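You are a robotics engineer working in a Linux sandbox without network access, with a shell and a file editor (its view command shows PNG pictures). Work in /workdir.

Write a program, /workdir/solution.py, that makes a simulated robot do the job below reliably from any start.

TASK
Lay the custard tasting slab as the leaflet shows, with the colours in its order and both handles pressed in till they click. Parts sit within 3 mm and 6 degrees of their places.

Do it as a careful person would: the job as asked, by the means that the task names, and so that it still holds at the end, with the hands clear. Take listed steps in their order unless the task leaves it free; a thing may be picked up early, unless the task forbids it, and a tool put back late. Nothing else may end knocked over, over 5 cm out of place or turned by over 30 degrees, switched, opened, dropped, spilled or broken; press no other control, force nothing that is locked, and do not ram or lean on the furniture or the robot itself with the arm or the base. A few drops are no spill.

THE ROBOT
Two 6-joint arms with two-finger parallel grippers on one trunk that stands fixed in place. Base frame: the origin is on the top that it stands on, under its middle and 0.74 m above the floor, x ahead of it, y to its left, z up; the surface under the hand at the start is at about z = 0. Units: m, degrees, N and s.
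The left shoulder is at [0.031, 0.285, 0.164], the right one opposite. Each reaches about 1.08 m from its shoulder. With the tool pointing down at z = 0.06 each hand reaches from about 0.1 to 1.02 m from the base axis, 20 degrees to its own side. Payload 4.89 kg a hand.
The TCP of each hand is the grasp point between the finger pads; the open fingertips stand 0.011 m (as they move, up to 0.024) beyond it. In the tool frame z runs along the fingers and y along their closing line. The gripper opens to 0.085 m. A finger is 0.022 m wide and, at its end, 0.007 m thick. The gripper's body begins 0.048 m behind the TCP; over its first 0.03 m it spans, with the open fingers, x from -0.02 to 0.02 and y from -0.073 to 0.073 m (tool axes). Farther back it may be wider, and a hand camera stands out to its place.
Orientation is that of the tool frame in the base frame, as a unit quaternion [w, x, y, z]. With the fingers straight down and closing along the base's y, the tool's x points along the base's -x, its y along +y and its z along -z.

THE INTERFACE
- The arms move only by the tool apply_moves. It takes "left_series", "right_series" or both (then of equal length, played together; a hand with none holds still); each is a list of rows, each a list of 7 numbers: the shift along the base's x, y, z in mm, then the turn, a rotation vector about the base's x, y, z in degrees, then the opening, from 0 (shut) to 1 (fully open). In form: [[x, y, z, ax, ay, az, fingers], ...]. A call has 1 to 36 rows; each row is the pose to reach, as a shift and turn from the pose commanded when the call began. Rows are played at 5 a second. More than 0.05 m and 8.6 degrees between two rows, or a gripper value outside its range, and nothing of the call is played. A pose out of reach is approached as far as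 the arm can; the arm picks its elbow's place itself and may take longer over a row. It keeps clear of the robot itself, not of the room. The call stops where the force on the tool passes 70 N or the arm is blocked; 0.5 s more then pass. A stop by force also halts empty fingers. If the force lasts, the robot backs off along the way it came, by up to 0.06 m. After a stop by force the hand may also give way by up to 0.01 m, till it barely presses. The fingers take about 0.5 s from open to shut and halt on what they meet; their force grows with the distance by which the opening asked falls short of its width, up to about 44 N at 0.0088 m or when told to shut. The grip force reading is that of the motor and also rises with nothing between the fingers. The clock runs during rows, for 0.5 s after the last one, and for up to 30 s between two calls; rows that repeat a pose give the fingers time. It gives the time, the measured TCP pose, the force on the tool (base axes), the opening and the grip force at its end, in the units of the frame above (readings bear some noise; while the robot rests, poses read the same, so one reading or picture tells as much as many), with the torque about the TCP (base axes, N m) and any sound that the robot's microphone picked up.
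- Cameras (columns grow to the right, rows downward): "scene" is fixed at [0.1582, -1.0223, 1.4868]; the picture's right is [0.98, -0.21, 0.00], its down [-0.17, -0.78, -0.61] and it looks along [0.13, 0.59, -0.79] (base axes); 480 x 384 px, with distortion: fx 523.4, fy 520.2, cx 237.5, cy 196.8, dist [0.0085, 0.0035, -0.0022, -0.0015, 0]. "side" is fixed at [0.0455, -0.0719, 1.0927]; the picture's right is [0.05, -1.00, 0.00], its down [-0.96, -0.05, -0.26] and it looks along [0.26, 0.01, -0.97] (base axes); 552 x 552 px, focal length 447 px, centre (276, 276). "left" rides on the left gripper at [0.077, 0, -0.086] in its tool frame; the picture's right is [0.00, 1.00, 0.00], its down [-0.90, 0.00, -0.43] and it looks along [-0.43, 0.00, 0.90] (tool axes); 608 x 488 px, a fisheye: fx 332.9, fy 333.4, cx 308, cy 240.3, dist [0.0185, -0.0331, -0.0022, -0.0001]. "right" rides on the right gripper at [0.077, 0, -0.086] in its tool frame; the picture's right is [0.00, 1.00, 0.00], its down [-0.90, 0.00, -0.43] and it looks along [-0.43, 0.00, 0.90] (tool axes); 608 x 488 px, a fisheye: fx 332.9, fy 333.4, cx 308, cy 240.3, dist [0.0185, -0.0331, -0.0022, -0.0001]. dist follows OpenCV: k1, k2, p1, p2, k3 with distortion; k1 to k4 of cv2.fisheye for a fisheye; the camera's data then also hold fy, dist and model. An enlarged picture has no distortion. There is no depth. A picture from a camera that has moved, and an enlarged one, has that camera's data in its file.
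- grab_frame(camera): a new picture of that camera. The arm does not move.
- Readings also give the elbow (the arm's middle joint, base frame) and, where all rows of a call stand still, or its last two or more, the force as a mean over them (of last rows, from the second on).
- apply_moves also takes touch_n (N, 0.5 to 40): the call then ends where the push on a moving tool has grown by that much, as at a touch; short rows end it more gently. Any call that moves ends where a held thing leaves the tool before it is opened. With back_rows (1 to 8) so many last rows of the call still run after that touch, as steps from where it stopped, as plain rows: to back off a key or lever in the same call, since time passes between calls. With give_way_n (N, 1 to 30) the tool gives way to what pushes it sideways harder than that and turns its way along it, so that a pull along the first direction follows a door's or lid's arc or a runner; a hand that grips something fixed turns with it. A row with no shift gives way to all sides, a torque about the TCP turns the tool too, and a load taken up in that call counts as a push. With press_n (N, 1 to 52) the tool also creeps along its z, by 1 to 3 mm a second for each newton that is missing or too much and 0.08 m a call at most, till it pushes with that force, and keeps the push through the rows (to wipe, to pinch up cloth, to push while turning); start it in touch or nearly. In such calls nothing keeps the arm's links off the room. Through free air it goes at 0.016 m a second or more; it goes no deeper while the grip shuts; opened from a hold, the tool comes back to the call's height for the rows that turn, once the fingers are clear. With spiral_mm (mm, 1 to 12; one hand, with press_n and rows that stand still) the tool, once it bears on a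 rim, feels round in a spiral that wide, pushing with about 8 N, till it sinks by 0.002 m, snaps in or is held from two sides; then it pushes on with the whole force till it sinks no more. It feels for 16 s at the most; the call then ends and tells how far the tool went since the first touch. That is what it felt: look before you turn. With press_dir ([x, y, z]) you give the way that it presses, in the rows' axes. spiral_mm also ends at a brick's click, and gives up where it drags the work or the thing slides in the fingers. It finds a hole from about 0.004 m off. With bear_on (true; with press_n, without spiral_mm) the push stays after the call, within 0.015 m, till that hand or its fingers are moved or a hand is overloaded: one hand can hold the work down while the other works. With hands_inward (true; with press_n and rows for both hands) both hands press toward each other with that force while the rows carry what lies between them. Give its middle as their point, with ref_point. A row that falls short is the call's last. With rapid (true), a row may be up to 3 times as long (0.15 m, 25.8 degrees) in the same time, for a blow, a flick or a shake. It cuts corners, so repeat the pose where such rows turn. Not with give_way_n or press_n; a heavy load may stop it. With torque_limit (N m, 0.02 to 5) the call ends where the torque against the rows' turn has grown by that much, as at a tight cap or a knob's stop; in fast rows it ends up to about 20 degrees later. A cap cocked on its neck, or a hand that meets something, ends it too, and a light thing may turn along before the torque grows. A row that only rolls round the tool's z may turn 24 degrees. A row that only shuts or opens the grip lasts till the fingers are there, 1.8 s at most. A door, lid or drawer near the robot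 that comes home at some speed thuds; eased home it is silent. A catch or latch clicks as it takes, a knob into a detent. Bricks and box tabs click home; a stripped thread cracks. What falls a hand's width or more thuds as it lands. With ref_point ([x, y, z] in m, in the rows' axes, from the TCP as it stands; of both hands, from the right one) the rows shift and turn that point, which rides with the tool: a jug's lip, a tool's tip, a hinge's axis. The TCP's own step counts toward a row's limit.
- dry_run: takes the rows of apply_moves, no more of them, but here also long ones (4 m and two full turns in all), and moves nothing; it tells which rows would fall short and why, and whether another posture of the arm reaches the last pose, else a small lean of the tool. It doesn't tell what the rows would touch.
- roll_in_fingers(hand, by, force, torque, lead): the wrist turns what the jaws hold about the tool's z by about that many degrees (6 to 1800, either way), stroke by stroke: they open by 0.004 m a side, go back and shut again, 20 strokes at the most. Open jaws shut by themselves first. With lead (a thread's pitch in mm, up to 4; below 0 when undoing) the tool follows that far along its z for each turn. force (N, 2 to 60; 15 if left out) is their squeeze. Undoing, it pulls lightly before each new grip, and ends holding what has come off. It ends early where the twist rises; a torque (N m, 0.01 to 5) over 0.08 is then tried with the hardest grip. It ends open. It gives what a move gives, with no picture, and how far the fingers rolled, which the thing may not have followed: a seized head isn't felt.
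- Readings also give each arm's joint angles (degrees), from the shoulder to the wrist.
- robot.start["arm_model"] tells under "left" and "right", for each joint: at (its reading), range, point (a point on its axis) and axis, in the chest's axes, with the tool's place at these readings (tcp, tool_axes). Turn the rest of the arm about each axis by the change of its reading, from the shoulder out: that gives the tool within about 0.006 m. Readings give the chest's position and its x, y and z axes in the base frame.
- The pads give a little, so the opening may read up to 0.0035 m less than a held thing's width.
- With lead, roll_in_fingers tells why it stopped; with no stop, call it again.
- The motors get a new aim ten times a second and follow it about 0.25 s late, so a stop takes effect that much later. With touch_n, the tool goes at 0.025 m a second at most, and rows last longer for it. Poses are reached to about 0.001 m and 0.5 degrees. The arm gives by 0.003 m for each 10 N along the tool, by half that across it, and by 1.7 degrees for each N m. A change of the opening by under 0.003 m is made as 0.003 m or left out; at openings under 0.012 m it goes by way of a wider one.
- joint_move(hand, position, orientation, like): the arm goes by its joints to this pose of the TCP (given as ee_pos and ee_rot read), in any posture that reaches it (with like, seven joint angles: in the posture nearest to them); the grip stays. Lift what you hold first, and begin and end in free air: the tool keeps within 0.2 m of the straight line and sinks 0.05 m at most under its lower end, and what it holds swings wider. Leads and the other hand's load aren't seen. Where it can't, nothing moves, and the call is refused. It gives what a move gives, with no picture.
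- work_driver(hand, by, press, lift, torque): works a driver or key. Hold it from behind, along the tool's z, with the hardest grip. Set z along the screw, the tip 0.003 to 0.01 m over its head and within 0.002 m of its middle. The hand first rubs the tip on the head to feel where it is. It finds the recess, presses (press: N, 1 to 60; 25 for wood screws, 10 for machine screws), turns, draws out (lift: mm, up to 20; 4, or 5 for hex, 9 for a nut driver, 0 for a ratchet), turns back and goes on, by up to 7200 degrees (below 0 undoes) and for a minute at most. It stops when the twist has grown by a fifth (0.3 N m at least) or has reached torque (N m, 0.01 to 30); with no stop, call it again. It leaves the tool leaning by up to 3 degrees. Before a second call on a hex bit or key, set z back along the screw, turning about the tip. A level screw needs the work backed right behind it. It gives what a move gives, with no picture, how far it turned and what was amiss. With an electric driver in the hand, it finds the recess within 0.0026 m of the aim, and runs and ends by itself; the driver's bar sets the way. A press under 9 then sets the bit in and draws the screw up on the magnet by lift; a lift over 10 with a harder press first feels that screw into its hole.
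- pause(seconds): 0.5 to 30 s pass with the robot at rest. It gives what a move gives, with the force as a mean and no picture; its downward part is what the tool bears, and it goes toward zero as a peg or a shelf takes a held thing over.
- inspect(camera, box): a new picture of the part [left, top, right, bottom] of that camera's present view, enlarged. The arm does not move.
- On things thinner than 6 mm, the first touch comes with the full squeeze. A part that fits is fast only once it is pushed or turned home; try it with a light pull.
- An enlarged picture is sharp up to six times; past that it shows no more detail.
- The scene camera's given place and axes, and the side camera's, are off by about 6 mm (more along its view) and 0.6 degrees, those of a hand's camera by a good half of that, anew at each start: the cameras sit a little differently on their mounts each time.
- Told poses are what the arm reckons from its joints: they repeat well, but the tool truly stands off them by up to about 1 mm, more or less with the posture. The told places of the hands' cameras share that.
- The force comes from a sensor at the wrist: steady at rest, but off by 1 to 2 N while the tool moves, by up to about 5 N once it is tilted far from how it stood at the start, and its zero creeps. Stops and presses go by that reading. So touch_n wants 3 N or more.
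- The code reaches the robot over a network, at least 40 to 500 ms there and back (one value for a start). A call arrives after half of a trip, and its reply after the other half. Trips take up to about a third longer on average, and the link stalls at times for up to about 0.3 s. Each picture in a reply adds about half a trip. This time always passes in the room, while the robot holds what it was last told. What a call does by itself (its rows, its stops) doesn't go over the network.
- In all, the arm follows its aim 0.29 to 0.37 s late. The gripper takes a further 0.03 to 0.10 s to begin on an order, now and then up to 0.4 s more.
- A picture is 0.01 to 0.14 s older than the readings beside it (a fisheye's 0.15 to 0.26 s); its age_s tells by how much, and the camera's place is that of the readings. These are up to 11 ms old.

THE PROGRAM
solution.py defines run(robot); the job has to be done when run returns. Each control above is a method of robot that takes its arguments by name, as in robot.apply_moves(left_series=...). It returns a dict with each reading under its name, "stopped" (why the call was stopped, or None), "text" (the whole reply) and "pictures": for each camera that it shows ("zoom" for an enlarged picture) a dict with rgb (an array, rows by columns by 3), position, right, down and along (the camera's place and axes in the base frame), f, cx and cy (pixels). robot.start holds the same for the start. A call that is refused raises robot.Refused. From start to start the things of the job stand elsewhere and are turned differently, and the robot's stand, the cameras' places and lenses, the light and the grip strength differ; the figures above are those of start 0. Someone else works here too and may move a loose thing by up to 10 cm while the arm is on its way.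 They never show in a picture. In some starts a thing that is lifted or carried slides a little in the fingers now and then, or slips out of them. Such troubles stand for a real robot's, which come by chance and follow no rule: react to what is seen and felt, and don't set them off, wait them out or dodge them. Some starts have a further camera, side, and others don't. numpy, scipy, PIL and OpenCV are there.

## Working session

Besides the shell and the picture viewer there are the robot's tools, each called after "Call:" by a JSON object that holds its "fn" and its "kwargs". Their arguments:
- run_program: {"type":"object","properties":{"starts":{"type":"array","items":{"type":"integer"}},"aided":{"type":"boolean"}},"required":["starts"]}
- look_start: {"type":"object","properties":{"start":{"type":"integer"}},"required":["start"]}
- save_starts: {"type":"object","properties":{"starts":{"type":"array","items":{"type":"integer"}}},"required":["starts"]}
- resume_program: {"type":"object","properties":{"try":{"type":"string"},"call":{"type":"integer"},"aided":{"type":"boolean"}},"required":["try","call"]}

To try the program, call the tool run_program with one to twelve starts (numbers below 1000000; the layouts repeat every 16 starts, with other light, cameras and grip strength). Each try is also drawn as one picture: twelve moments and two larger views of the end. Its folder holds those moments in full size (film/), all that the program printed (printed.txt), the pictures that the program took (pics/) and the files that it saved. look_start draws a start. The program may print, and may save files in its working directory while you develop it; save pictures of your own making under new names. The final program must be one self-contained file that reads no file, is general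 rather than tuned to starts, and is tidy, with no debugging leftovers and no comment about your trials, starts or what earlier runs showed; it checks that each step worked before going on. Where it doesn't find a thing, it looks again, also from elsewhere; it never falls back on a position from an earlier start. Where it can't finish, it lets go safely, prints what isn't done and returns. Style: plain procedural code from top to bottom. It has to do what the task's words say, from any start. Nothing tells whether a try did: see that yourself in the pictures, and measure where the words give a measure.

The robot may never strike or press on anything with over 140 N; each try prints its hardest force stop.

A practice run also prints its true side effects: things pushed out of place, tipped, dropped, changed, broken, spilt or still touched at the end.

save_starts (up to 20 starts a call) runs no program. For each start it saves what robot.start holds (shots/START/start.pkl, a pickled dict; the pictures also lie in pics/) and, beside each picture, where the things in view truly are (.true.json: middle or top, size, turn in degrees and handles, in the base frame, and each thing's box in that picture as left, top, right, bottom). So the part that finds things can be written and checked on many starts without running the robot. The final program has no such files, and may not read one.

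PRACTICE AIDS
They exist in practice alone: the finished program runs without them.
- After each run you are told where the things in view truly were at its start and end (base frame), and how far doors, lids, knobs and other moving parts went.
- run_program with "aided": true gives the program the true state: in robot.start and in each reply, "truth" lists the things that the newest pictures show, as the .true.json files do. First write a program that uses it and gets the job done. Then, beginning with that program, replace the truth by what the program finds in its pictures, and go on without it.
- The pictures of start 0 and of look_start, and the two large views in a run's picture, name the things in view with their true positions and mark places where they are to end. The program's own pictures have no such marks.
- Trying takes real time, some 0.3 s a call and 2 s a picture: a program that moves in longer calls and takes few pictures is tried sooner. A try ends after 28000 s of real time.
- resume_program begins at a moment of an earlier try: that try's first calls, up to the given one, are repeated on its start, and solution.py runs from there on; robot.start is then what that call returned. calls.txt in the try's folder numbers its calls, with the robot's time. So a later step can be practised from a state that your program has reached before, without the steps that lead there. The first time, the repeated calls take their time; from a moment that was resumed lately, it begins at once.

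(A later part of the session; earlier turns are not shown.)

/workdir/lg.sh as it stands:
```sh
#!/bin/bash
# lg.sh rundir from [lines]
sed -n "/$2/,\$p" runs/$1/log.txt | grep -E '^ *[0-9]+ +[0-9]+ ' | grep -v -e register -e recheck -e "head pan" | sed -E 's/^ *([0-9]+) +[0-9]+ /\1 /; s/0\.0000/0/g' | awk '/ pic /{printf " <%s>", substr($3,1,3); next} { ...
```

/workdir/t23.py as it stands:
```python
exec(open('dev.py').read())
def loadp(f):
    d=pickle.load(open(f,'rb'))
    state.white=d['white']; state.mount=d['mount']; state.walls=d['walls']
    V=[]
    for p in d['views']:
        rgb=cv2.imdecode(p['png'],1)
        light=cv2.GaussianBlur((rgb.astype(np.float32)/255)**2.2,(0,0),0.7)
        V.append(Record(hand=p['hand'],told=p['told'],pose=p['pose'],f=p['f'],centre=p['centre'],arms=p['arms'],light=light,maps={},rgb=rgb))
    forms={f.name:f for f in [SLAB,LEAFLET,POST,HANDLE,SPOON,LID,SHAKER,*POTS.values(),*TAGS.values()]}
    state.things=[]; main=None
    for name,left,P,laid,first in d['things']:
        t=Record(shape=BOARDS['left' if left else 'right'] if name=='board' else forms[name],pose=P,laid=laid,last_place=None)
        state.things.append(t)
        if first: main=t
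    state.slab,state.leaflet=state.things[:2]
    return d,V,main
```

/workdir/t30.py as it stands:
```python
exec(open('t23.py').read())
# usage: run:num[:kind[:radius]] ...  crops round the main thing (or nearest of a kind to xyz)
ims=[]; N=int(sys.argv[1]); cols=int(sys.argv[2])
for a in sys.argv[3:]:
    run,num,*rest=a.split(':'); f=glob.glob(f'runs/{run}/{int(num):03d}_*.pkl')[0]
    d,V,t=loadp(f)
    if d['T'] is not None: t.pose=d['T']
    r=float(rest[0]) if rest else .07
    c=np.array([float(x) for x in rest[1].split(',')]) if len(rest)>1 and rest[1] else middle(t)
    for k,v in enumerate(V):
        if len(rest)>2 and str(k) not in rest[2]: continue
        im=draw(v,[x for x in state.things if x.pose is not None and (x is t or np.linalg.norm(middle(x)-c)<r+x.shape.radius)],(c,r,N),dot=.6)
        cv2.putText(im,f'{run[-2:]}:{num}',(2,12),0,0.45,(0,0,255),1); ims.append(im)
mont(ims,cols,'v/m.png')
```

View /workdir/v/m.png

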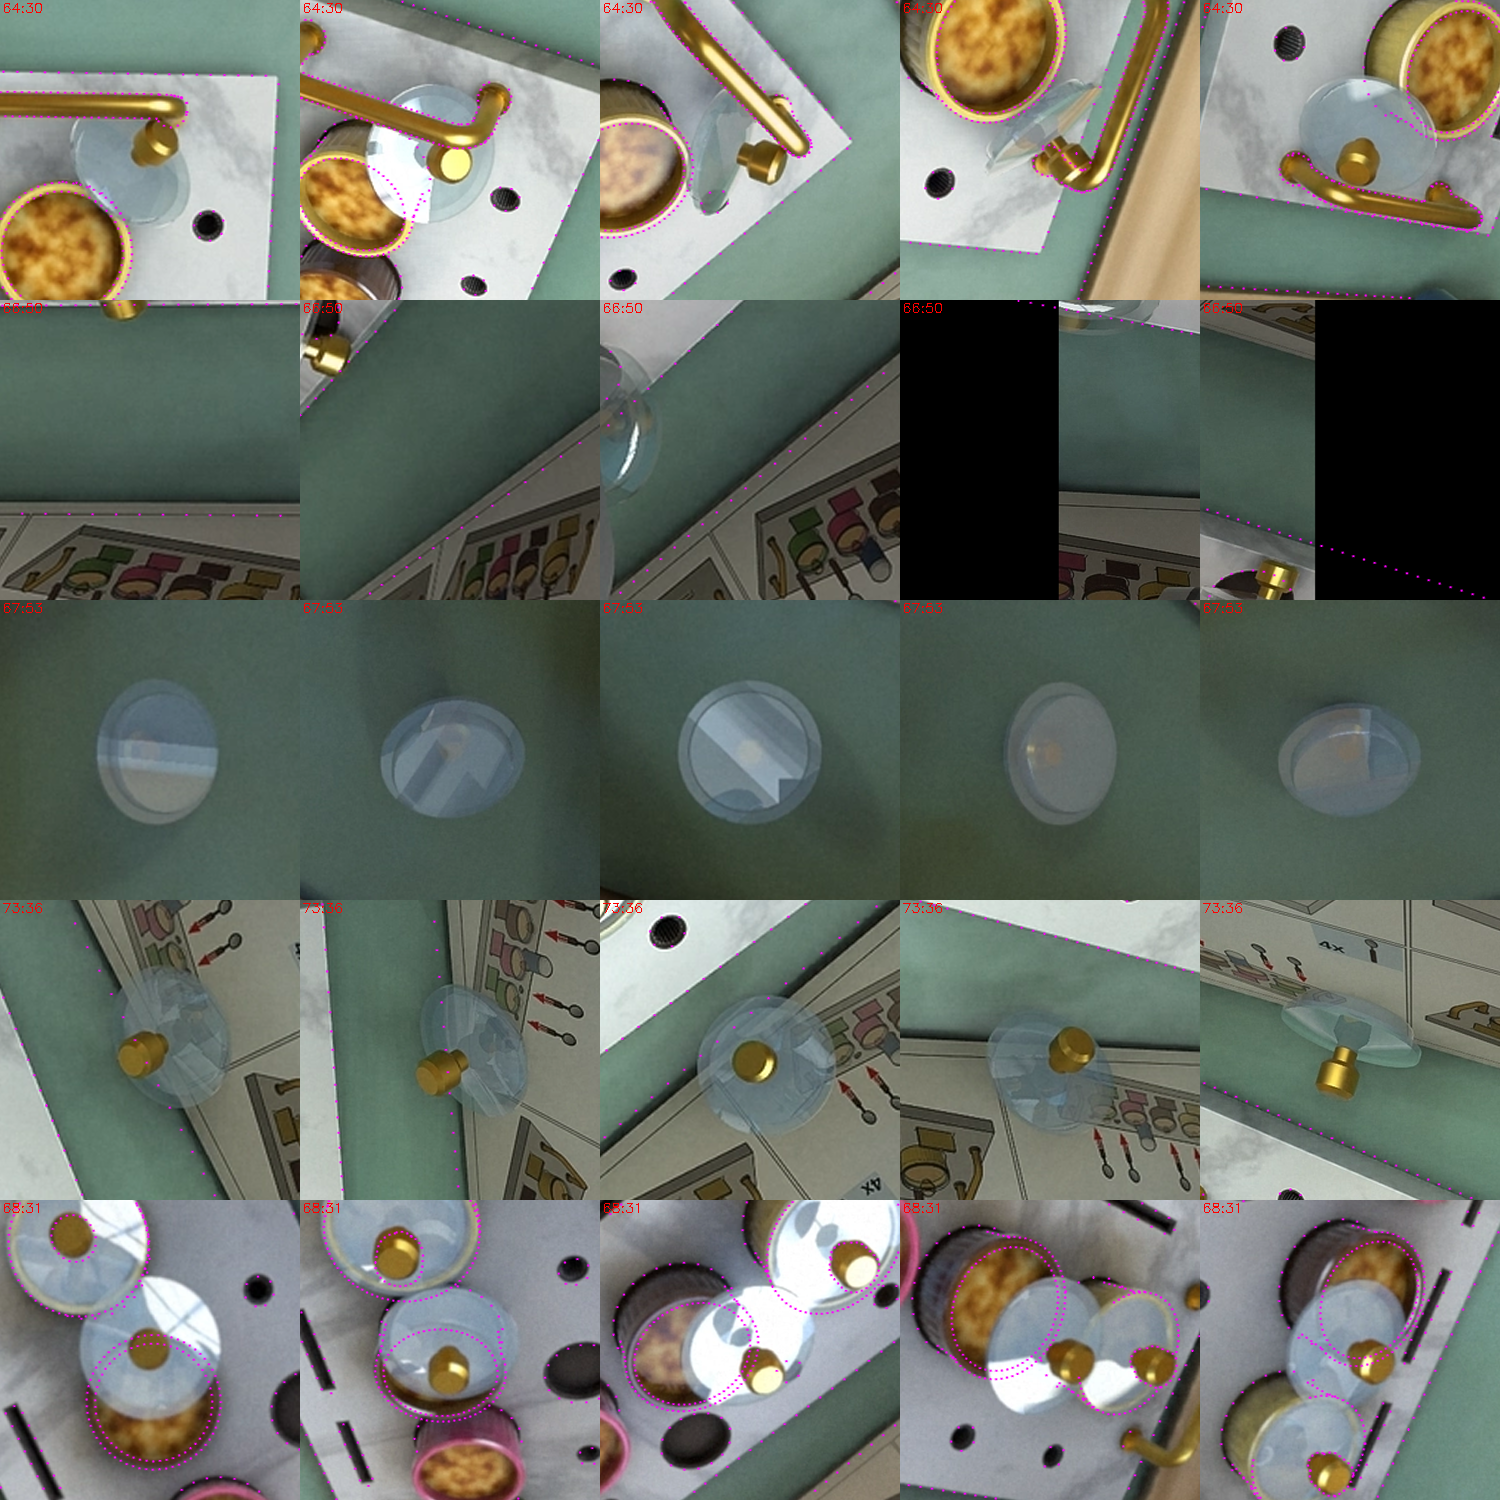

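```bash
cd /workdir && for r in 65 67 69 71 73 76; do echo "== $r"; grep -B3 -E "MISHAP.*no grip" runs/014_start$r/log.txt | grep -E "pic|plan" | awk '{print $3,$4,$5,$6,$7,$8,$9}' | paste - - | awk '!s[$2 substr($5,1,5) substr($6,1,5)]++' | head -12; done; cat t33.py
```

```text
== 65
pic 077_survey_slab     	plan spoon [0.440 -0.203 0.0129] None 
pic 078_survey_slab     	plan spoon [0.440 -0.203 0.0128] None 
pic 079_survey_slab     	plan spoon [0.440 -0.202 0.0131] None 
pic 080_survey_slab     	plan spoon [0.440 -0.202 0.0131] None 
pic 081_survey_slab     	plan spoon [0.440 -0.202 0.0130] None 
pic 082_survey_slab     	plan spoon [0.440 -0.202 0.0129] None 
pic 083_survey_slab     	plan spoon [0.440 -0.202 0.0132] None 
pic 084_survey_slab     	plan spoon [0.440 -0.202 0.0126] None 
pic 085_survey_slab     	plan spoon [0.440 -0.202 0.0130] None 
pic 088_survey_slab     	plan spoon [0.441 -0.203 0.0129] None 
pic 089_survey_slab     	plan spoon [0.440 -0.203 0.0129] None 
pic 090_survey_slab     	plan spoon [0.440 -0.203 0.0127] None 
== 67
pic 013_survey_slab     	plan handle [0.323 -0.0765 0.0040] None 
pic 014_survey_slab     	plan handle [0.323 -0.0841 0.0065] None 
pic 017_survey_slab     	plan handle [0.322 -0.0770 0.0076] None 
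pic 018_survey_slab     	plan handle [0.322 -0.0784 0.0100] None 
pic 021_survey_slab     	plan handle [0.323 -0.0764 0.0044] None 
pic 024_survey_slab     	plan handle [0.323 -0.0766 0.0039] None 
pic 025_survey_slab     	plan handle [0.322 -0.0782 0.0065] None 
pic 027_survey_slab     	plan handle [0.323 -0.0845 0.0028] None 
pic 030_survey_slab     	plan handle [0.322 -0.0765 0.0078] None 
pic 060_survey_slab     	plan lid [0.310 -0.0662 0.0054] None 
pic 120_survey_slab     	plan lid [0.310 -0.0671 0.0065] None 
pic 150_survey_slab     	plan yellow tag [0.293 -0.231 0.0059] None
== 69
pic 050_survey_slab     	plan brown tag [0.267 -0.123 0.0024] None
pic 051_survey_slab     	plan brown tag [0.267 -0.123 0.0016] None
pic 052_survey_slab     	plan brown tag [0.267 -0.122 0.0019] None
pic 053_survey_slab     	plan brown tag [0.267 -0.123 0.0020] None
pic 054_survey_slab     	plan brown tag [0.267 -0.123 0.0019] None
pic 055_survey_slab     	plan brown tag [0.267 -0.122 0.0025] None
pic 056_survey_slab     	plan brown tag [0.267 -0.122 0.0025] None
pic 057_survey_slab     	plan brown tag [0.267 -0.123 0.0026] None
== 71
pic 151_survey_slab     	plan brown tag [0.259 -0.194 0.0111] None
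pic 152_survey_slab     	plan brown tag [0.259 -0.194 0.0106] None
pic 153_survey_slab     	plan brown tag [0.259 -0.194 0.0104] None
pic 154_survey_slab     	plan brown tag [0.259 -0.194 0.0104] None
pic 155_survey_slab     	plan brown tag [0.259 -0.194 0.0105] None
pic 156_survey_slab     	plan brown tag [0.259 -0.194 0.0103] None
pic 157_survey_slab     	plan brown tag [0.259 -0.194 0.0106] None
pic 158_survey_slab     	plan brown tag [0.259 -0.194 0.0106] None
pic 159_survey_slab     	plan brown tag [0.259 -0.194 0.0107] None
pic 201_survey_slab     	plan spoon [0.447 -0.245 0.0212] None 
pic 202_survey_slab     	plan spoon [0.447 -0.245 0.0208] None 
pic 203_survey_slab     	plan spoon [0.448 -0.245 0.0211] None 
== 73
pic 167_survey_slab     	plan green tag [0.318 -0.0727 0.0260] None
pic 168_survey_slab     	plan green tag [0.318 -0.0728 0.0258] None
pic 184_survey_slab     	plan spoon [0.434 -0.261 0.0133] None 
pic 185_survey_slab     	plan spoon [0.434 -0.261 0.0134] None 
pic 186_survey_slab     	plan spoon [0.434 -0.261 0.0134] None 
pic 187_survey_slab     	plan spoon [0.434 -0.261 0.0138] None 
pic 188_survey_slab     	plan spoon [0.434 -0.261 0.0130] None 
pic 189_survey_slab     	plan spoon [0.434 -0.261 0.0134] None 
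pic 190_survey_slab     	plan spoon [0.434 -0.261 0.0135] None 
pic 191_survey_slab     	plan spoon [0.434 -0.261 0.0136] None 
pic 192_survey_slab     	plan spoon [0.434 -0.261 0.0133] None 
== 76
pic 091_survey_slab     	plan spoon [0.442 -0.287 0.0126] None 
pic 092_survey_slab     	plan spoon [0.442 -0.287 0.0125] None 
pic 093_survey_slab     	plan spoon [0.442 -0.286 0.0127] None 
pic 094_survey_slab     	plan spoon [0.442 -0.286 0.0128] None 
pic 095_survey_slab     	plan spoon [0.442 -0.287 0.0126] None 
pic 096_survey_slab     	plan spoon [0.442 -0.287 0.0127] None 
pic 097_survey_slab     	plan spoon [0.442 -0.287 0.0126] None 
pic 098_survey_slab     	plan spoon [0.442 -0.287 0.0128] None 
pic 099_survey_slab     	plan spoon [0.442 -0.286 0.0127] None 
exec(open('t23.py').read())
for f,x,at in (('runs/013_start57/079_survey_slab.pkl',115,(0.456,-0.369)),('runs/013_start51/084_survey_slab.pkl',58,(0.45,-0.29))):
    d,V,_=loadp(f)
    thing=min((t for t in state.things if t.shape.loose and t.pose is not None),key=lambda t:np.linalg.norm(middle(t)[:2]-at))
    here=scene_round(middle(thing),thing); board=[t for t in state.things if t.shape is BOARDS['right']][0]
    print('spoon in board',apply(inverse(board.pose),apply(thing.pose,[(0,0,0),(0,0,-.025)]))*1e3)
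    T,s=fit(board,V,board.pose,ON_TABLE,(12,4)); print(s,difference(board.pose,T))
    for g in grips(thing,thing.pose[None]):
        if leaning(thing.pose@g.pose)<0.05:
            T=thing.pose@g.pose; print(g.point,g.cost,[round(1e3*hand_room(here.near,T,gripper(gap)),1) for gap in (g.width,*openings(g))],bool(access('right',T,g,here)))
```

```bash
cd /workdir && export OMP_NUM_THREADS=1 OPENBLAS_NUM_THREADS=1; grep -B1 -E "plan (spoon|yellow tag).*None" runs/014_start67/log.txt | awk '{print $3,$4,$5,$6,$7,$8,$9}' | grep -v '^ *$' | paste - - | tail -12|head -5;  python t30.py 300 6 014_start65:77:.07:0.44,-0.203,0.013:01 014_start71:201:.07:0.447,-0.245,0.021:01 014_start73:184:.07:0.434,-0.261,0.013:01 014_start76:91:.07:0.442,-0.287,0.013:01 014_start67:13:.08:0.323,-0.0765,0.005:013 014_start67:150:.06:0.293,-0.231,0.006:013 014_start69:50:.06:0.267,-0.123,0.002:013 014_start71:151:.06:0.259,-0.194,0.011:013 014_start73:167:.06:0.318,-0.0727,0.026:01; sed -n 1,60p src/b_kin.py
```

```text
pic 171_survey_slab     	plan yellow tag [0.300 -0.235 0.0229] None
pic 173_survey_slab     	plan yellow tag [0.298 -0.235 0.0335] None
pic 189_survey_slab     	plan yellow tag [0.291 -0.231 0.0091] None
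pic 228_survey_slab     	plan spoon [0.382 -0.128 0.0036] None 
pic 229_survey_slab     	plan spoon [0.383 -0.128 0.0040] None 

# ---------------------------------------------------------------- the arms and grippers

UPPER_ARM, FOREARM, WRIST_OFFSET, WRIST, HAND_LENGTH = 0.425, 0.392, 0.134, 0.1, 0.242
JOINT_LOW = np.array([-160, -85, 10, -55, 20, -168])
JOINT_HIGH = np.array([160, 100, 157, 260, 160, 168])
FULL_GAP = 0.085
LINK_RADIUS = 0.07
DOWN = turn(Y, 180)
CAMERA = shift(0.077, 0, -0.086) @ turn(Y, -25.5) @ turn(Z, 90)
CORNERS, LATTICE = (block(*[np.linspace(0, 1, count)] * 3) for count in (2, 5))


def shoulder(hand):
    return np.array([0.06, 0.42 * SIDE[hand], 0.164])


def arm_plane(hand, swing):
    """The directions along the arm and along its elbow's axis, for a swing in radians."""
    c, s = np.cos(swing), np.sin(swing)
    return np.array([c, s, 0]), SIDE[hand] * np.array([s, -c, 0])


def forward(hand, joints):
    """The tool's pose, and the points from the shoulder to the wrist's centre."""
    s, q = SIDE[hand], np.radians(joints)
    ahead, across = arm_plane(hand, -s * q[0])
    upper, fore, link = (np.sin(a) * ahead + np.cos(a) * Z for a in (q[1], q[1] + q[2], q[1] + q[2] - q[3] + np.pi / 2))
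    chain = np.cumsum([shoulder(hand), UPPER_ARM * upper, FOREARM * fore, WRIST_OFFSET * across, WRIST * link], axis=0)
    z = np.cos(q[4]) * across + s * np.sin(q[4]) * cross(link, across)
    x = -np.cos(q[5]) * link + s * np.sin(q[5]) * cross(z, link)
    return pose(chain[-1] + HAND_LENGTH * z, np.array([x, cross(z, x), z]).T), chain


def solve(hand, T):
    """The joint angles that reach a pose with the elbow up, or None."""
    s, x, z = SIDE[hand], T[:3, 0], T[:3, 2]
    wrist = T[:3, 3] - HAND_LENGTH * z - shoulder(hand)
    radius = np.hypot(wrist[0], wrist[1])
    if radius <= WRIST_OFFSET:
        return None
    swing = np.arctan2(wrist[1], wrist[0]) + s * np.arcsin(WRIST_OFFSET / radius)
    ahead, across = arm_plane(hand, swing)
    link = s * unit(cross(across, z))
    out, up = (wrist - WRIST * link) @ ahead, (wrist - WRIST * link)[2]
    bend = (out ** 2 + up ** 2 - UPPER_ARM ** 2 - FOREARM ** 2) / (2 * UPPER_ARM * FOREARM)
    if abs(bend) > 1:
        return None
    elbow = np.arccos(bend)
    lift = np.arctan2(out, up) - np.arctan2(FOREARM * np.sin(elbow), UPPER_ARM + FOREARM * bend)
    pitch = lift + elbow + np.pi / 2 - np.arctan2(link @ ahead, link[2]) % (2 * np.pi)
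    roll = np.arctan2(s * cross(link, x) @ z, -link @ x)
    return np.degrees([-s * swing, lift, elbow, pitch, np.arccos(np.clip(z @ across, -1, 1)), roll])


def fingertip(gap):
    """How far the fingertips stand beyond the TCP."""
    return np.sqrt(0.057 ** 2 - (gap / 2 - 0.006) ** 2) - 0.033
```

View /workdir/v/m.png

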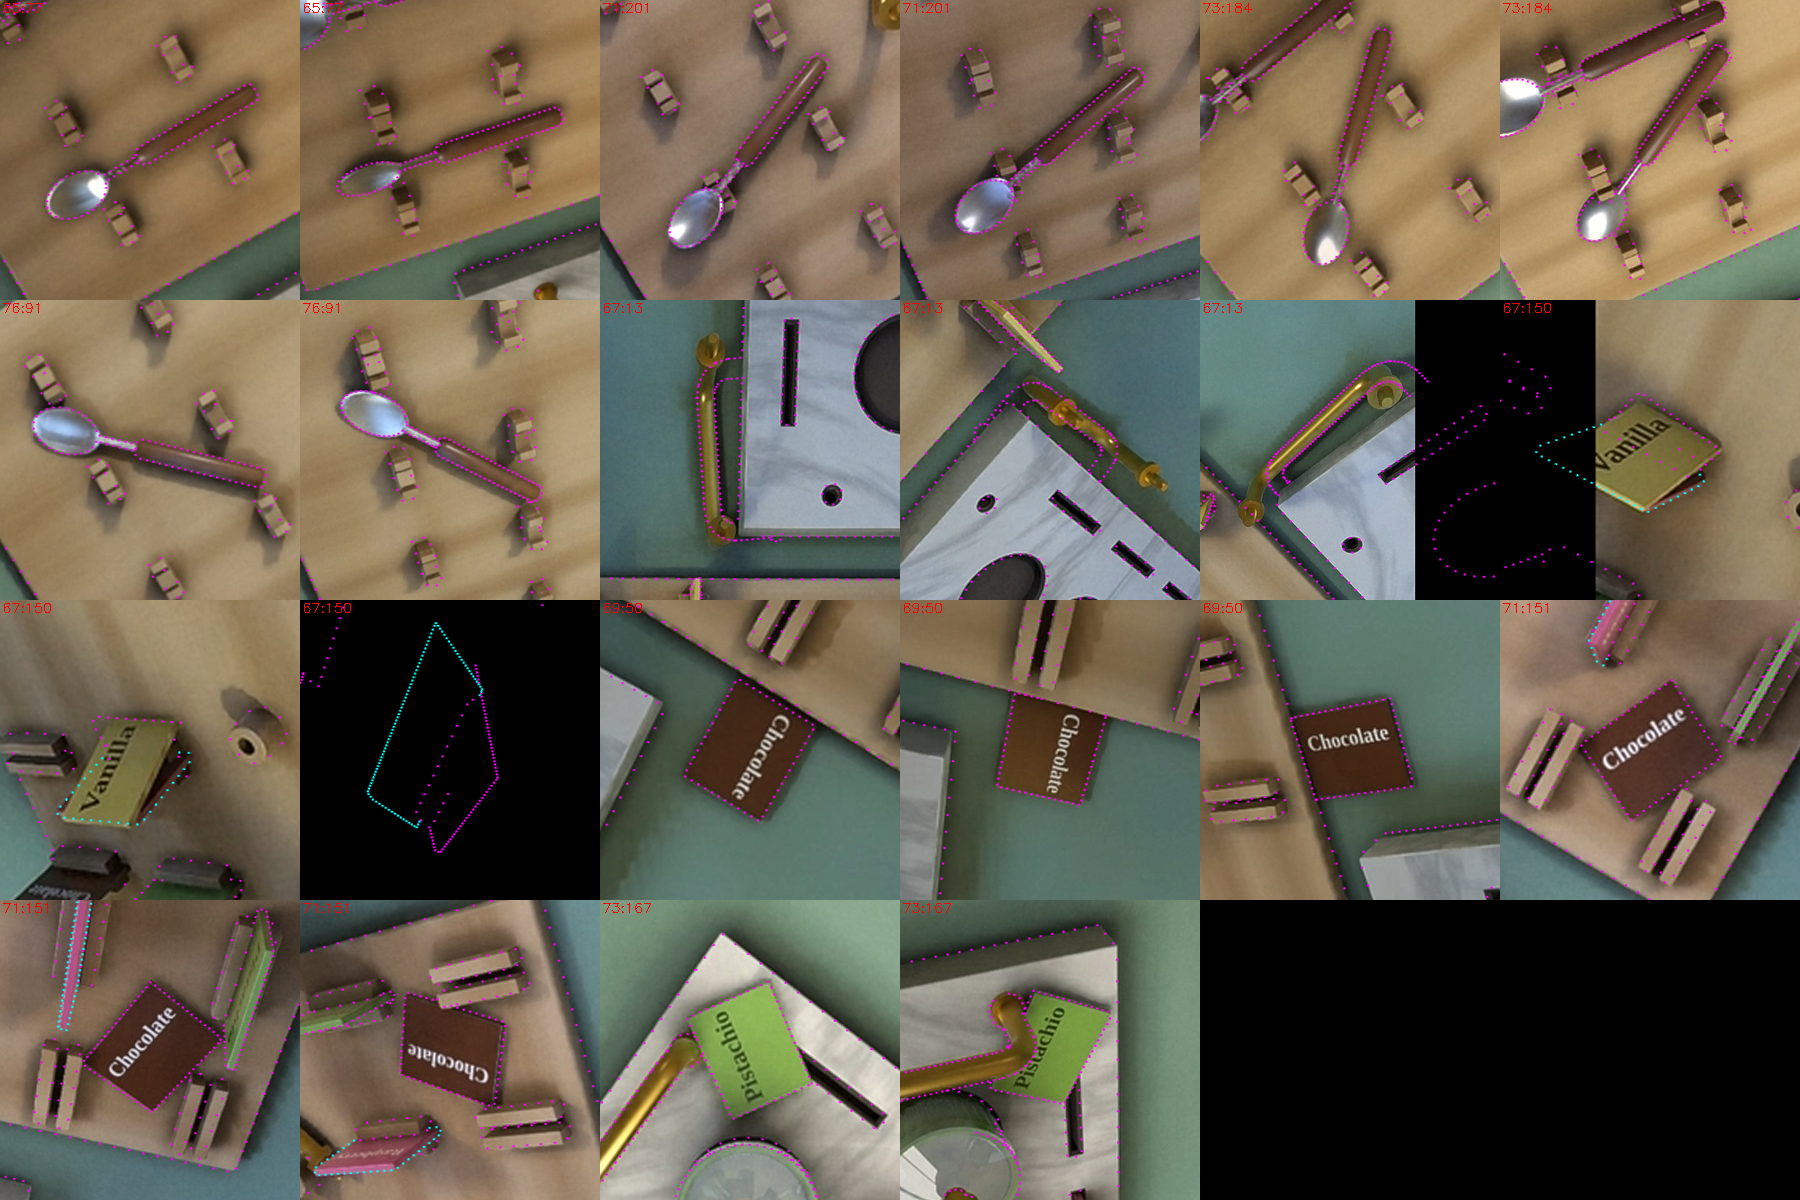

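```bash
cd /workdir && export OMP_NUM_THREADS=1 OPENBLAS_NUM_THREADS=1; ./lg.sh 014_start74 'JOB green tag' 45 | cut -c1-170; grep "verify green" runs/014_start74/log.txt; ls runs/014_start74/*final*.pkl
```

```text
1086 JOB green tag at 105 mm
1086 plan green tag [0.226 -0.352 0.0265] (left 1.5 [0 0 0.0280] 0.0190 0.0532)
1098 pregrasp green tag 0.967 mm[0.3 -3.7 0.1] deg[-0.0 0.1 0.3] <061>
1102 at mm[0.1 -0.5 -0.2] deg[0.0 0.2 0.1] (-0.100 0.200 -0.100) False
1103 grip left green tag 0.0027 0.0030 (0.500 -0.100 0.300)
1105 carry left 0.555 None
1107 DROP green tag [0.271 -0.262 0.116]
1108    | left 1 heard: thud
1109 MISHAP green tag at 105 mm the green tag slipped out <062>
1155 print 1.1 <063>
1155 plan green tag [0.274 -0.216 0.0231] (right 0.748 [0 0 0.0280] 0.0190 1.9)
1169 pregrasp green tag 0.930 mm[-1.0 -5.1 -0.1] deg[0.0 1.0 -0.4] <064>
1169 MISHAP green tag at 105 mm the green tag is not where it was <065> <066>
1243 print 1.3 <067>
1243 plan green tag [0.271 -0.223 0.0192] (right 5.2 [-0.0130 0 0.0100] 0.0190 19.2)
1252 pregrasp green tag 0.843 mm[6.4 4.2 -0.0] deg[-0.0 -0.0 7.6] <068>
1252 MISHAP green tag at 105 mm the green tag is not where it was <069> <070>
1324 print 0.970 <071>
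1324 plan green tag [0.273 -0.216 0.0261] (right 0.692 [0 0 0.0280] 0.0190 0.589)
1338 pregrasp green tag 0.909 mm[-0.3 -7.6 -0.1] deg[-0.1 0.2 0.9] <072>
1338 MISHAP green tag at 105 mm the green tag is not where it was <073> <074>
1412 print 1.2 <075>
1412 plan green tag [0.271 -0.221 0.0200] (right 5.5 [0.0130 0 0.0100] 0.0190 21.0)
1422 pregrasp green tag 0.425 mm[1.0 0.2 0.0] deg[-0.1 -0.0 2.2] <076>
1422 MISHAP green tag at 105 mm the green tag is not where it was <077>
1468 print 1.2 <078>
1468 plan green tag [0.273 -0.216 0.0234] (right 5.8 [-0.0130 0 0.0100] 0.0190 14.4)
1482 pregrasp green tag 0.824 mm[-0.3 -6.4 -0.1] deg[0.1 0.2 -0.1] <079>
1482 MISHAP green tag at 105 mm the green tag is not where it was <080> <081>
1556 print 1.3 <082>
1556 plan green tag [0.273 -0.217 0.0231] (right 5.4 [-0.0130 0 0.0100] 0.0190 28.3)
1566 pregrasp green tag 0.873 mm[2.2 1.0 0.0] deg[-0.0 -0.1 2.1] <083>
1571 at mm[-0.5 -0.5 -0.1] deg[-0.1 -0.1 -0.2] (2.2 0.500 0.100) False
1573 grip right green tag 0.0027 0.0030 (2.1 0.700 0)
1575 carry right None 4.1
1585 hold green tag 0.905 mm[0.2 0.6 0.6] deg[-0.4 0.8 -0.3] <084>
1592 grip left green tag 0.0027 0.0030 (2.8 0 1.4)
1596 carry left 1.0 None
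1617 hold green tag 0.801 mm[-2.9 -0.1 3.2] deg[-0.6 -1.6 0.3] <085>
1618 hold green tag 0.814 mm[0.0 0.1 -0.0] deg[-0.1 -0.1 0.2] <086>
1625 lower 4 mm[-0.1 0.1 -0.4] deg[-0.3 -0.3 -0.1] (-0.400 0.400 0.200) True 0
1630 verify green tag (0.692 0.653) 0.0014 0.655 mm[0.4 -0.4 1.4] deg[-0.3 -0.3 0.5] <087>
1630 JOB shaker at 0 mm
1630 plan shaker [0.324 0.209 0.0402] (left 0.827 [0 0 0.0440] 0.0486 0.295)

 476  468 verify green pot (0.980 0.980) 0.0009 0.125 mm[0.5 0.1 -0.7] deg[-0.0 0.1 0.9]
1630 1600 verify green tag (0.692 0.653) 0.0014 0.655 mm[0.4 -0.4 1.4] deg[-0.3 -0.3 0.5]
2078 2024 verify green tag (0.696 0.704) 0.0036 1.3 mm[-0.0 0.1 3.5] deg[0.1 -1.2 0.5]
2151 2110 verify green tag (0.624 0.627) 0.0014 0.791 mm[-0.2 -1.5 0.3] deg[-0.5 -0.0 0.6]
runs/014_start74/114_final_slab.pkl
runs/014_start74/115_final_slab.pkl
```

```bash
cd /workdir && export OMP_NUM_THREADS=1 OPENBLAS_NUM_THREADS=1; python t30.py 330 6 014_start74:63:.045:0.274,-0.216,0.025 014_start74:83:.045 014_start74:84:.045 014_start74:86:.045  014_start74:87:.045; grep -h "verify .* tag" runs/01[34]*/log.txt | sed -E 's/.*\((.*)\).*/\1/' | awk '{print ($1>$2?$1:$2)}' | sort -n | awk '{a[NR]=$1} END{print NR; for(i=1;i<=14;i++) printf "%s ",a[i]; print "... median", a[int(NR/2)]}'; for k in pot lid shaker spoon handle; do grep -h "verify.* $k " runs/01[34]*/log.txt | sed -E 's/.*\((.*)\).*/\1/' | awk '{m=0;for(i=1;i<=NF;i++) if($i>m)m=$i; print m}' | sort -n | awk -v k=$k '{a[NR]=$1} END{printf "%s %d: ",k,NR; for(i=1;i<=10;i++) printf "%s ",a[i]; print "... median", a[int(NR/2)]}'; done
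```

```text
155
0.627 0.692 0.704 0.803 0.814 0.815 0.816 0.830 0.856 0.857 0.859 0.864 0.865 0.873 ... median 0.973
pot 117: 0.587 0.630 0.637 0.647 0.703 0.705 0.708 0.743 0.745 0.754 ... median 0.927
lid 152: 0.814 0.830 0.844 0.857 0.862 0.876 0.878 0.879 0.879 0.880 ... median 0.940
shaker 40: 0.778 0.824 0.855 0.868 0.881 0.886 0.889 0.890 0.892 0.896 ... median 0.913
spoon 160: 0.819 0.841 0.842 0.847 0.856 0.863 0.869 0.885 0.890 0.894 ... median 0.951
handle 74: 0.962 0.968 0.970 0.971 0.972 0.974 0.976 0.976 0.977 0.978 ... median 0.987
```

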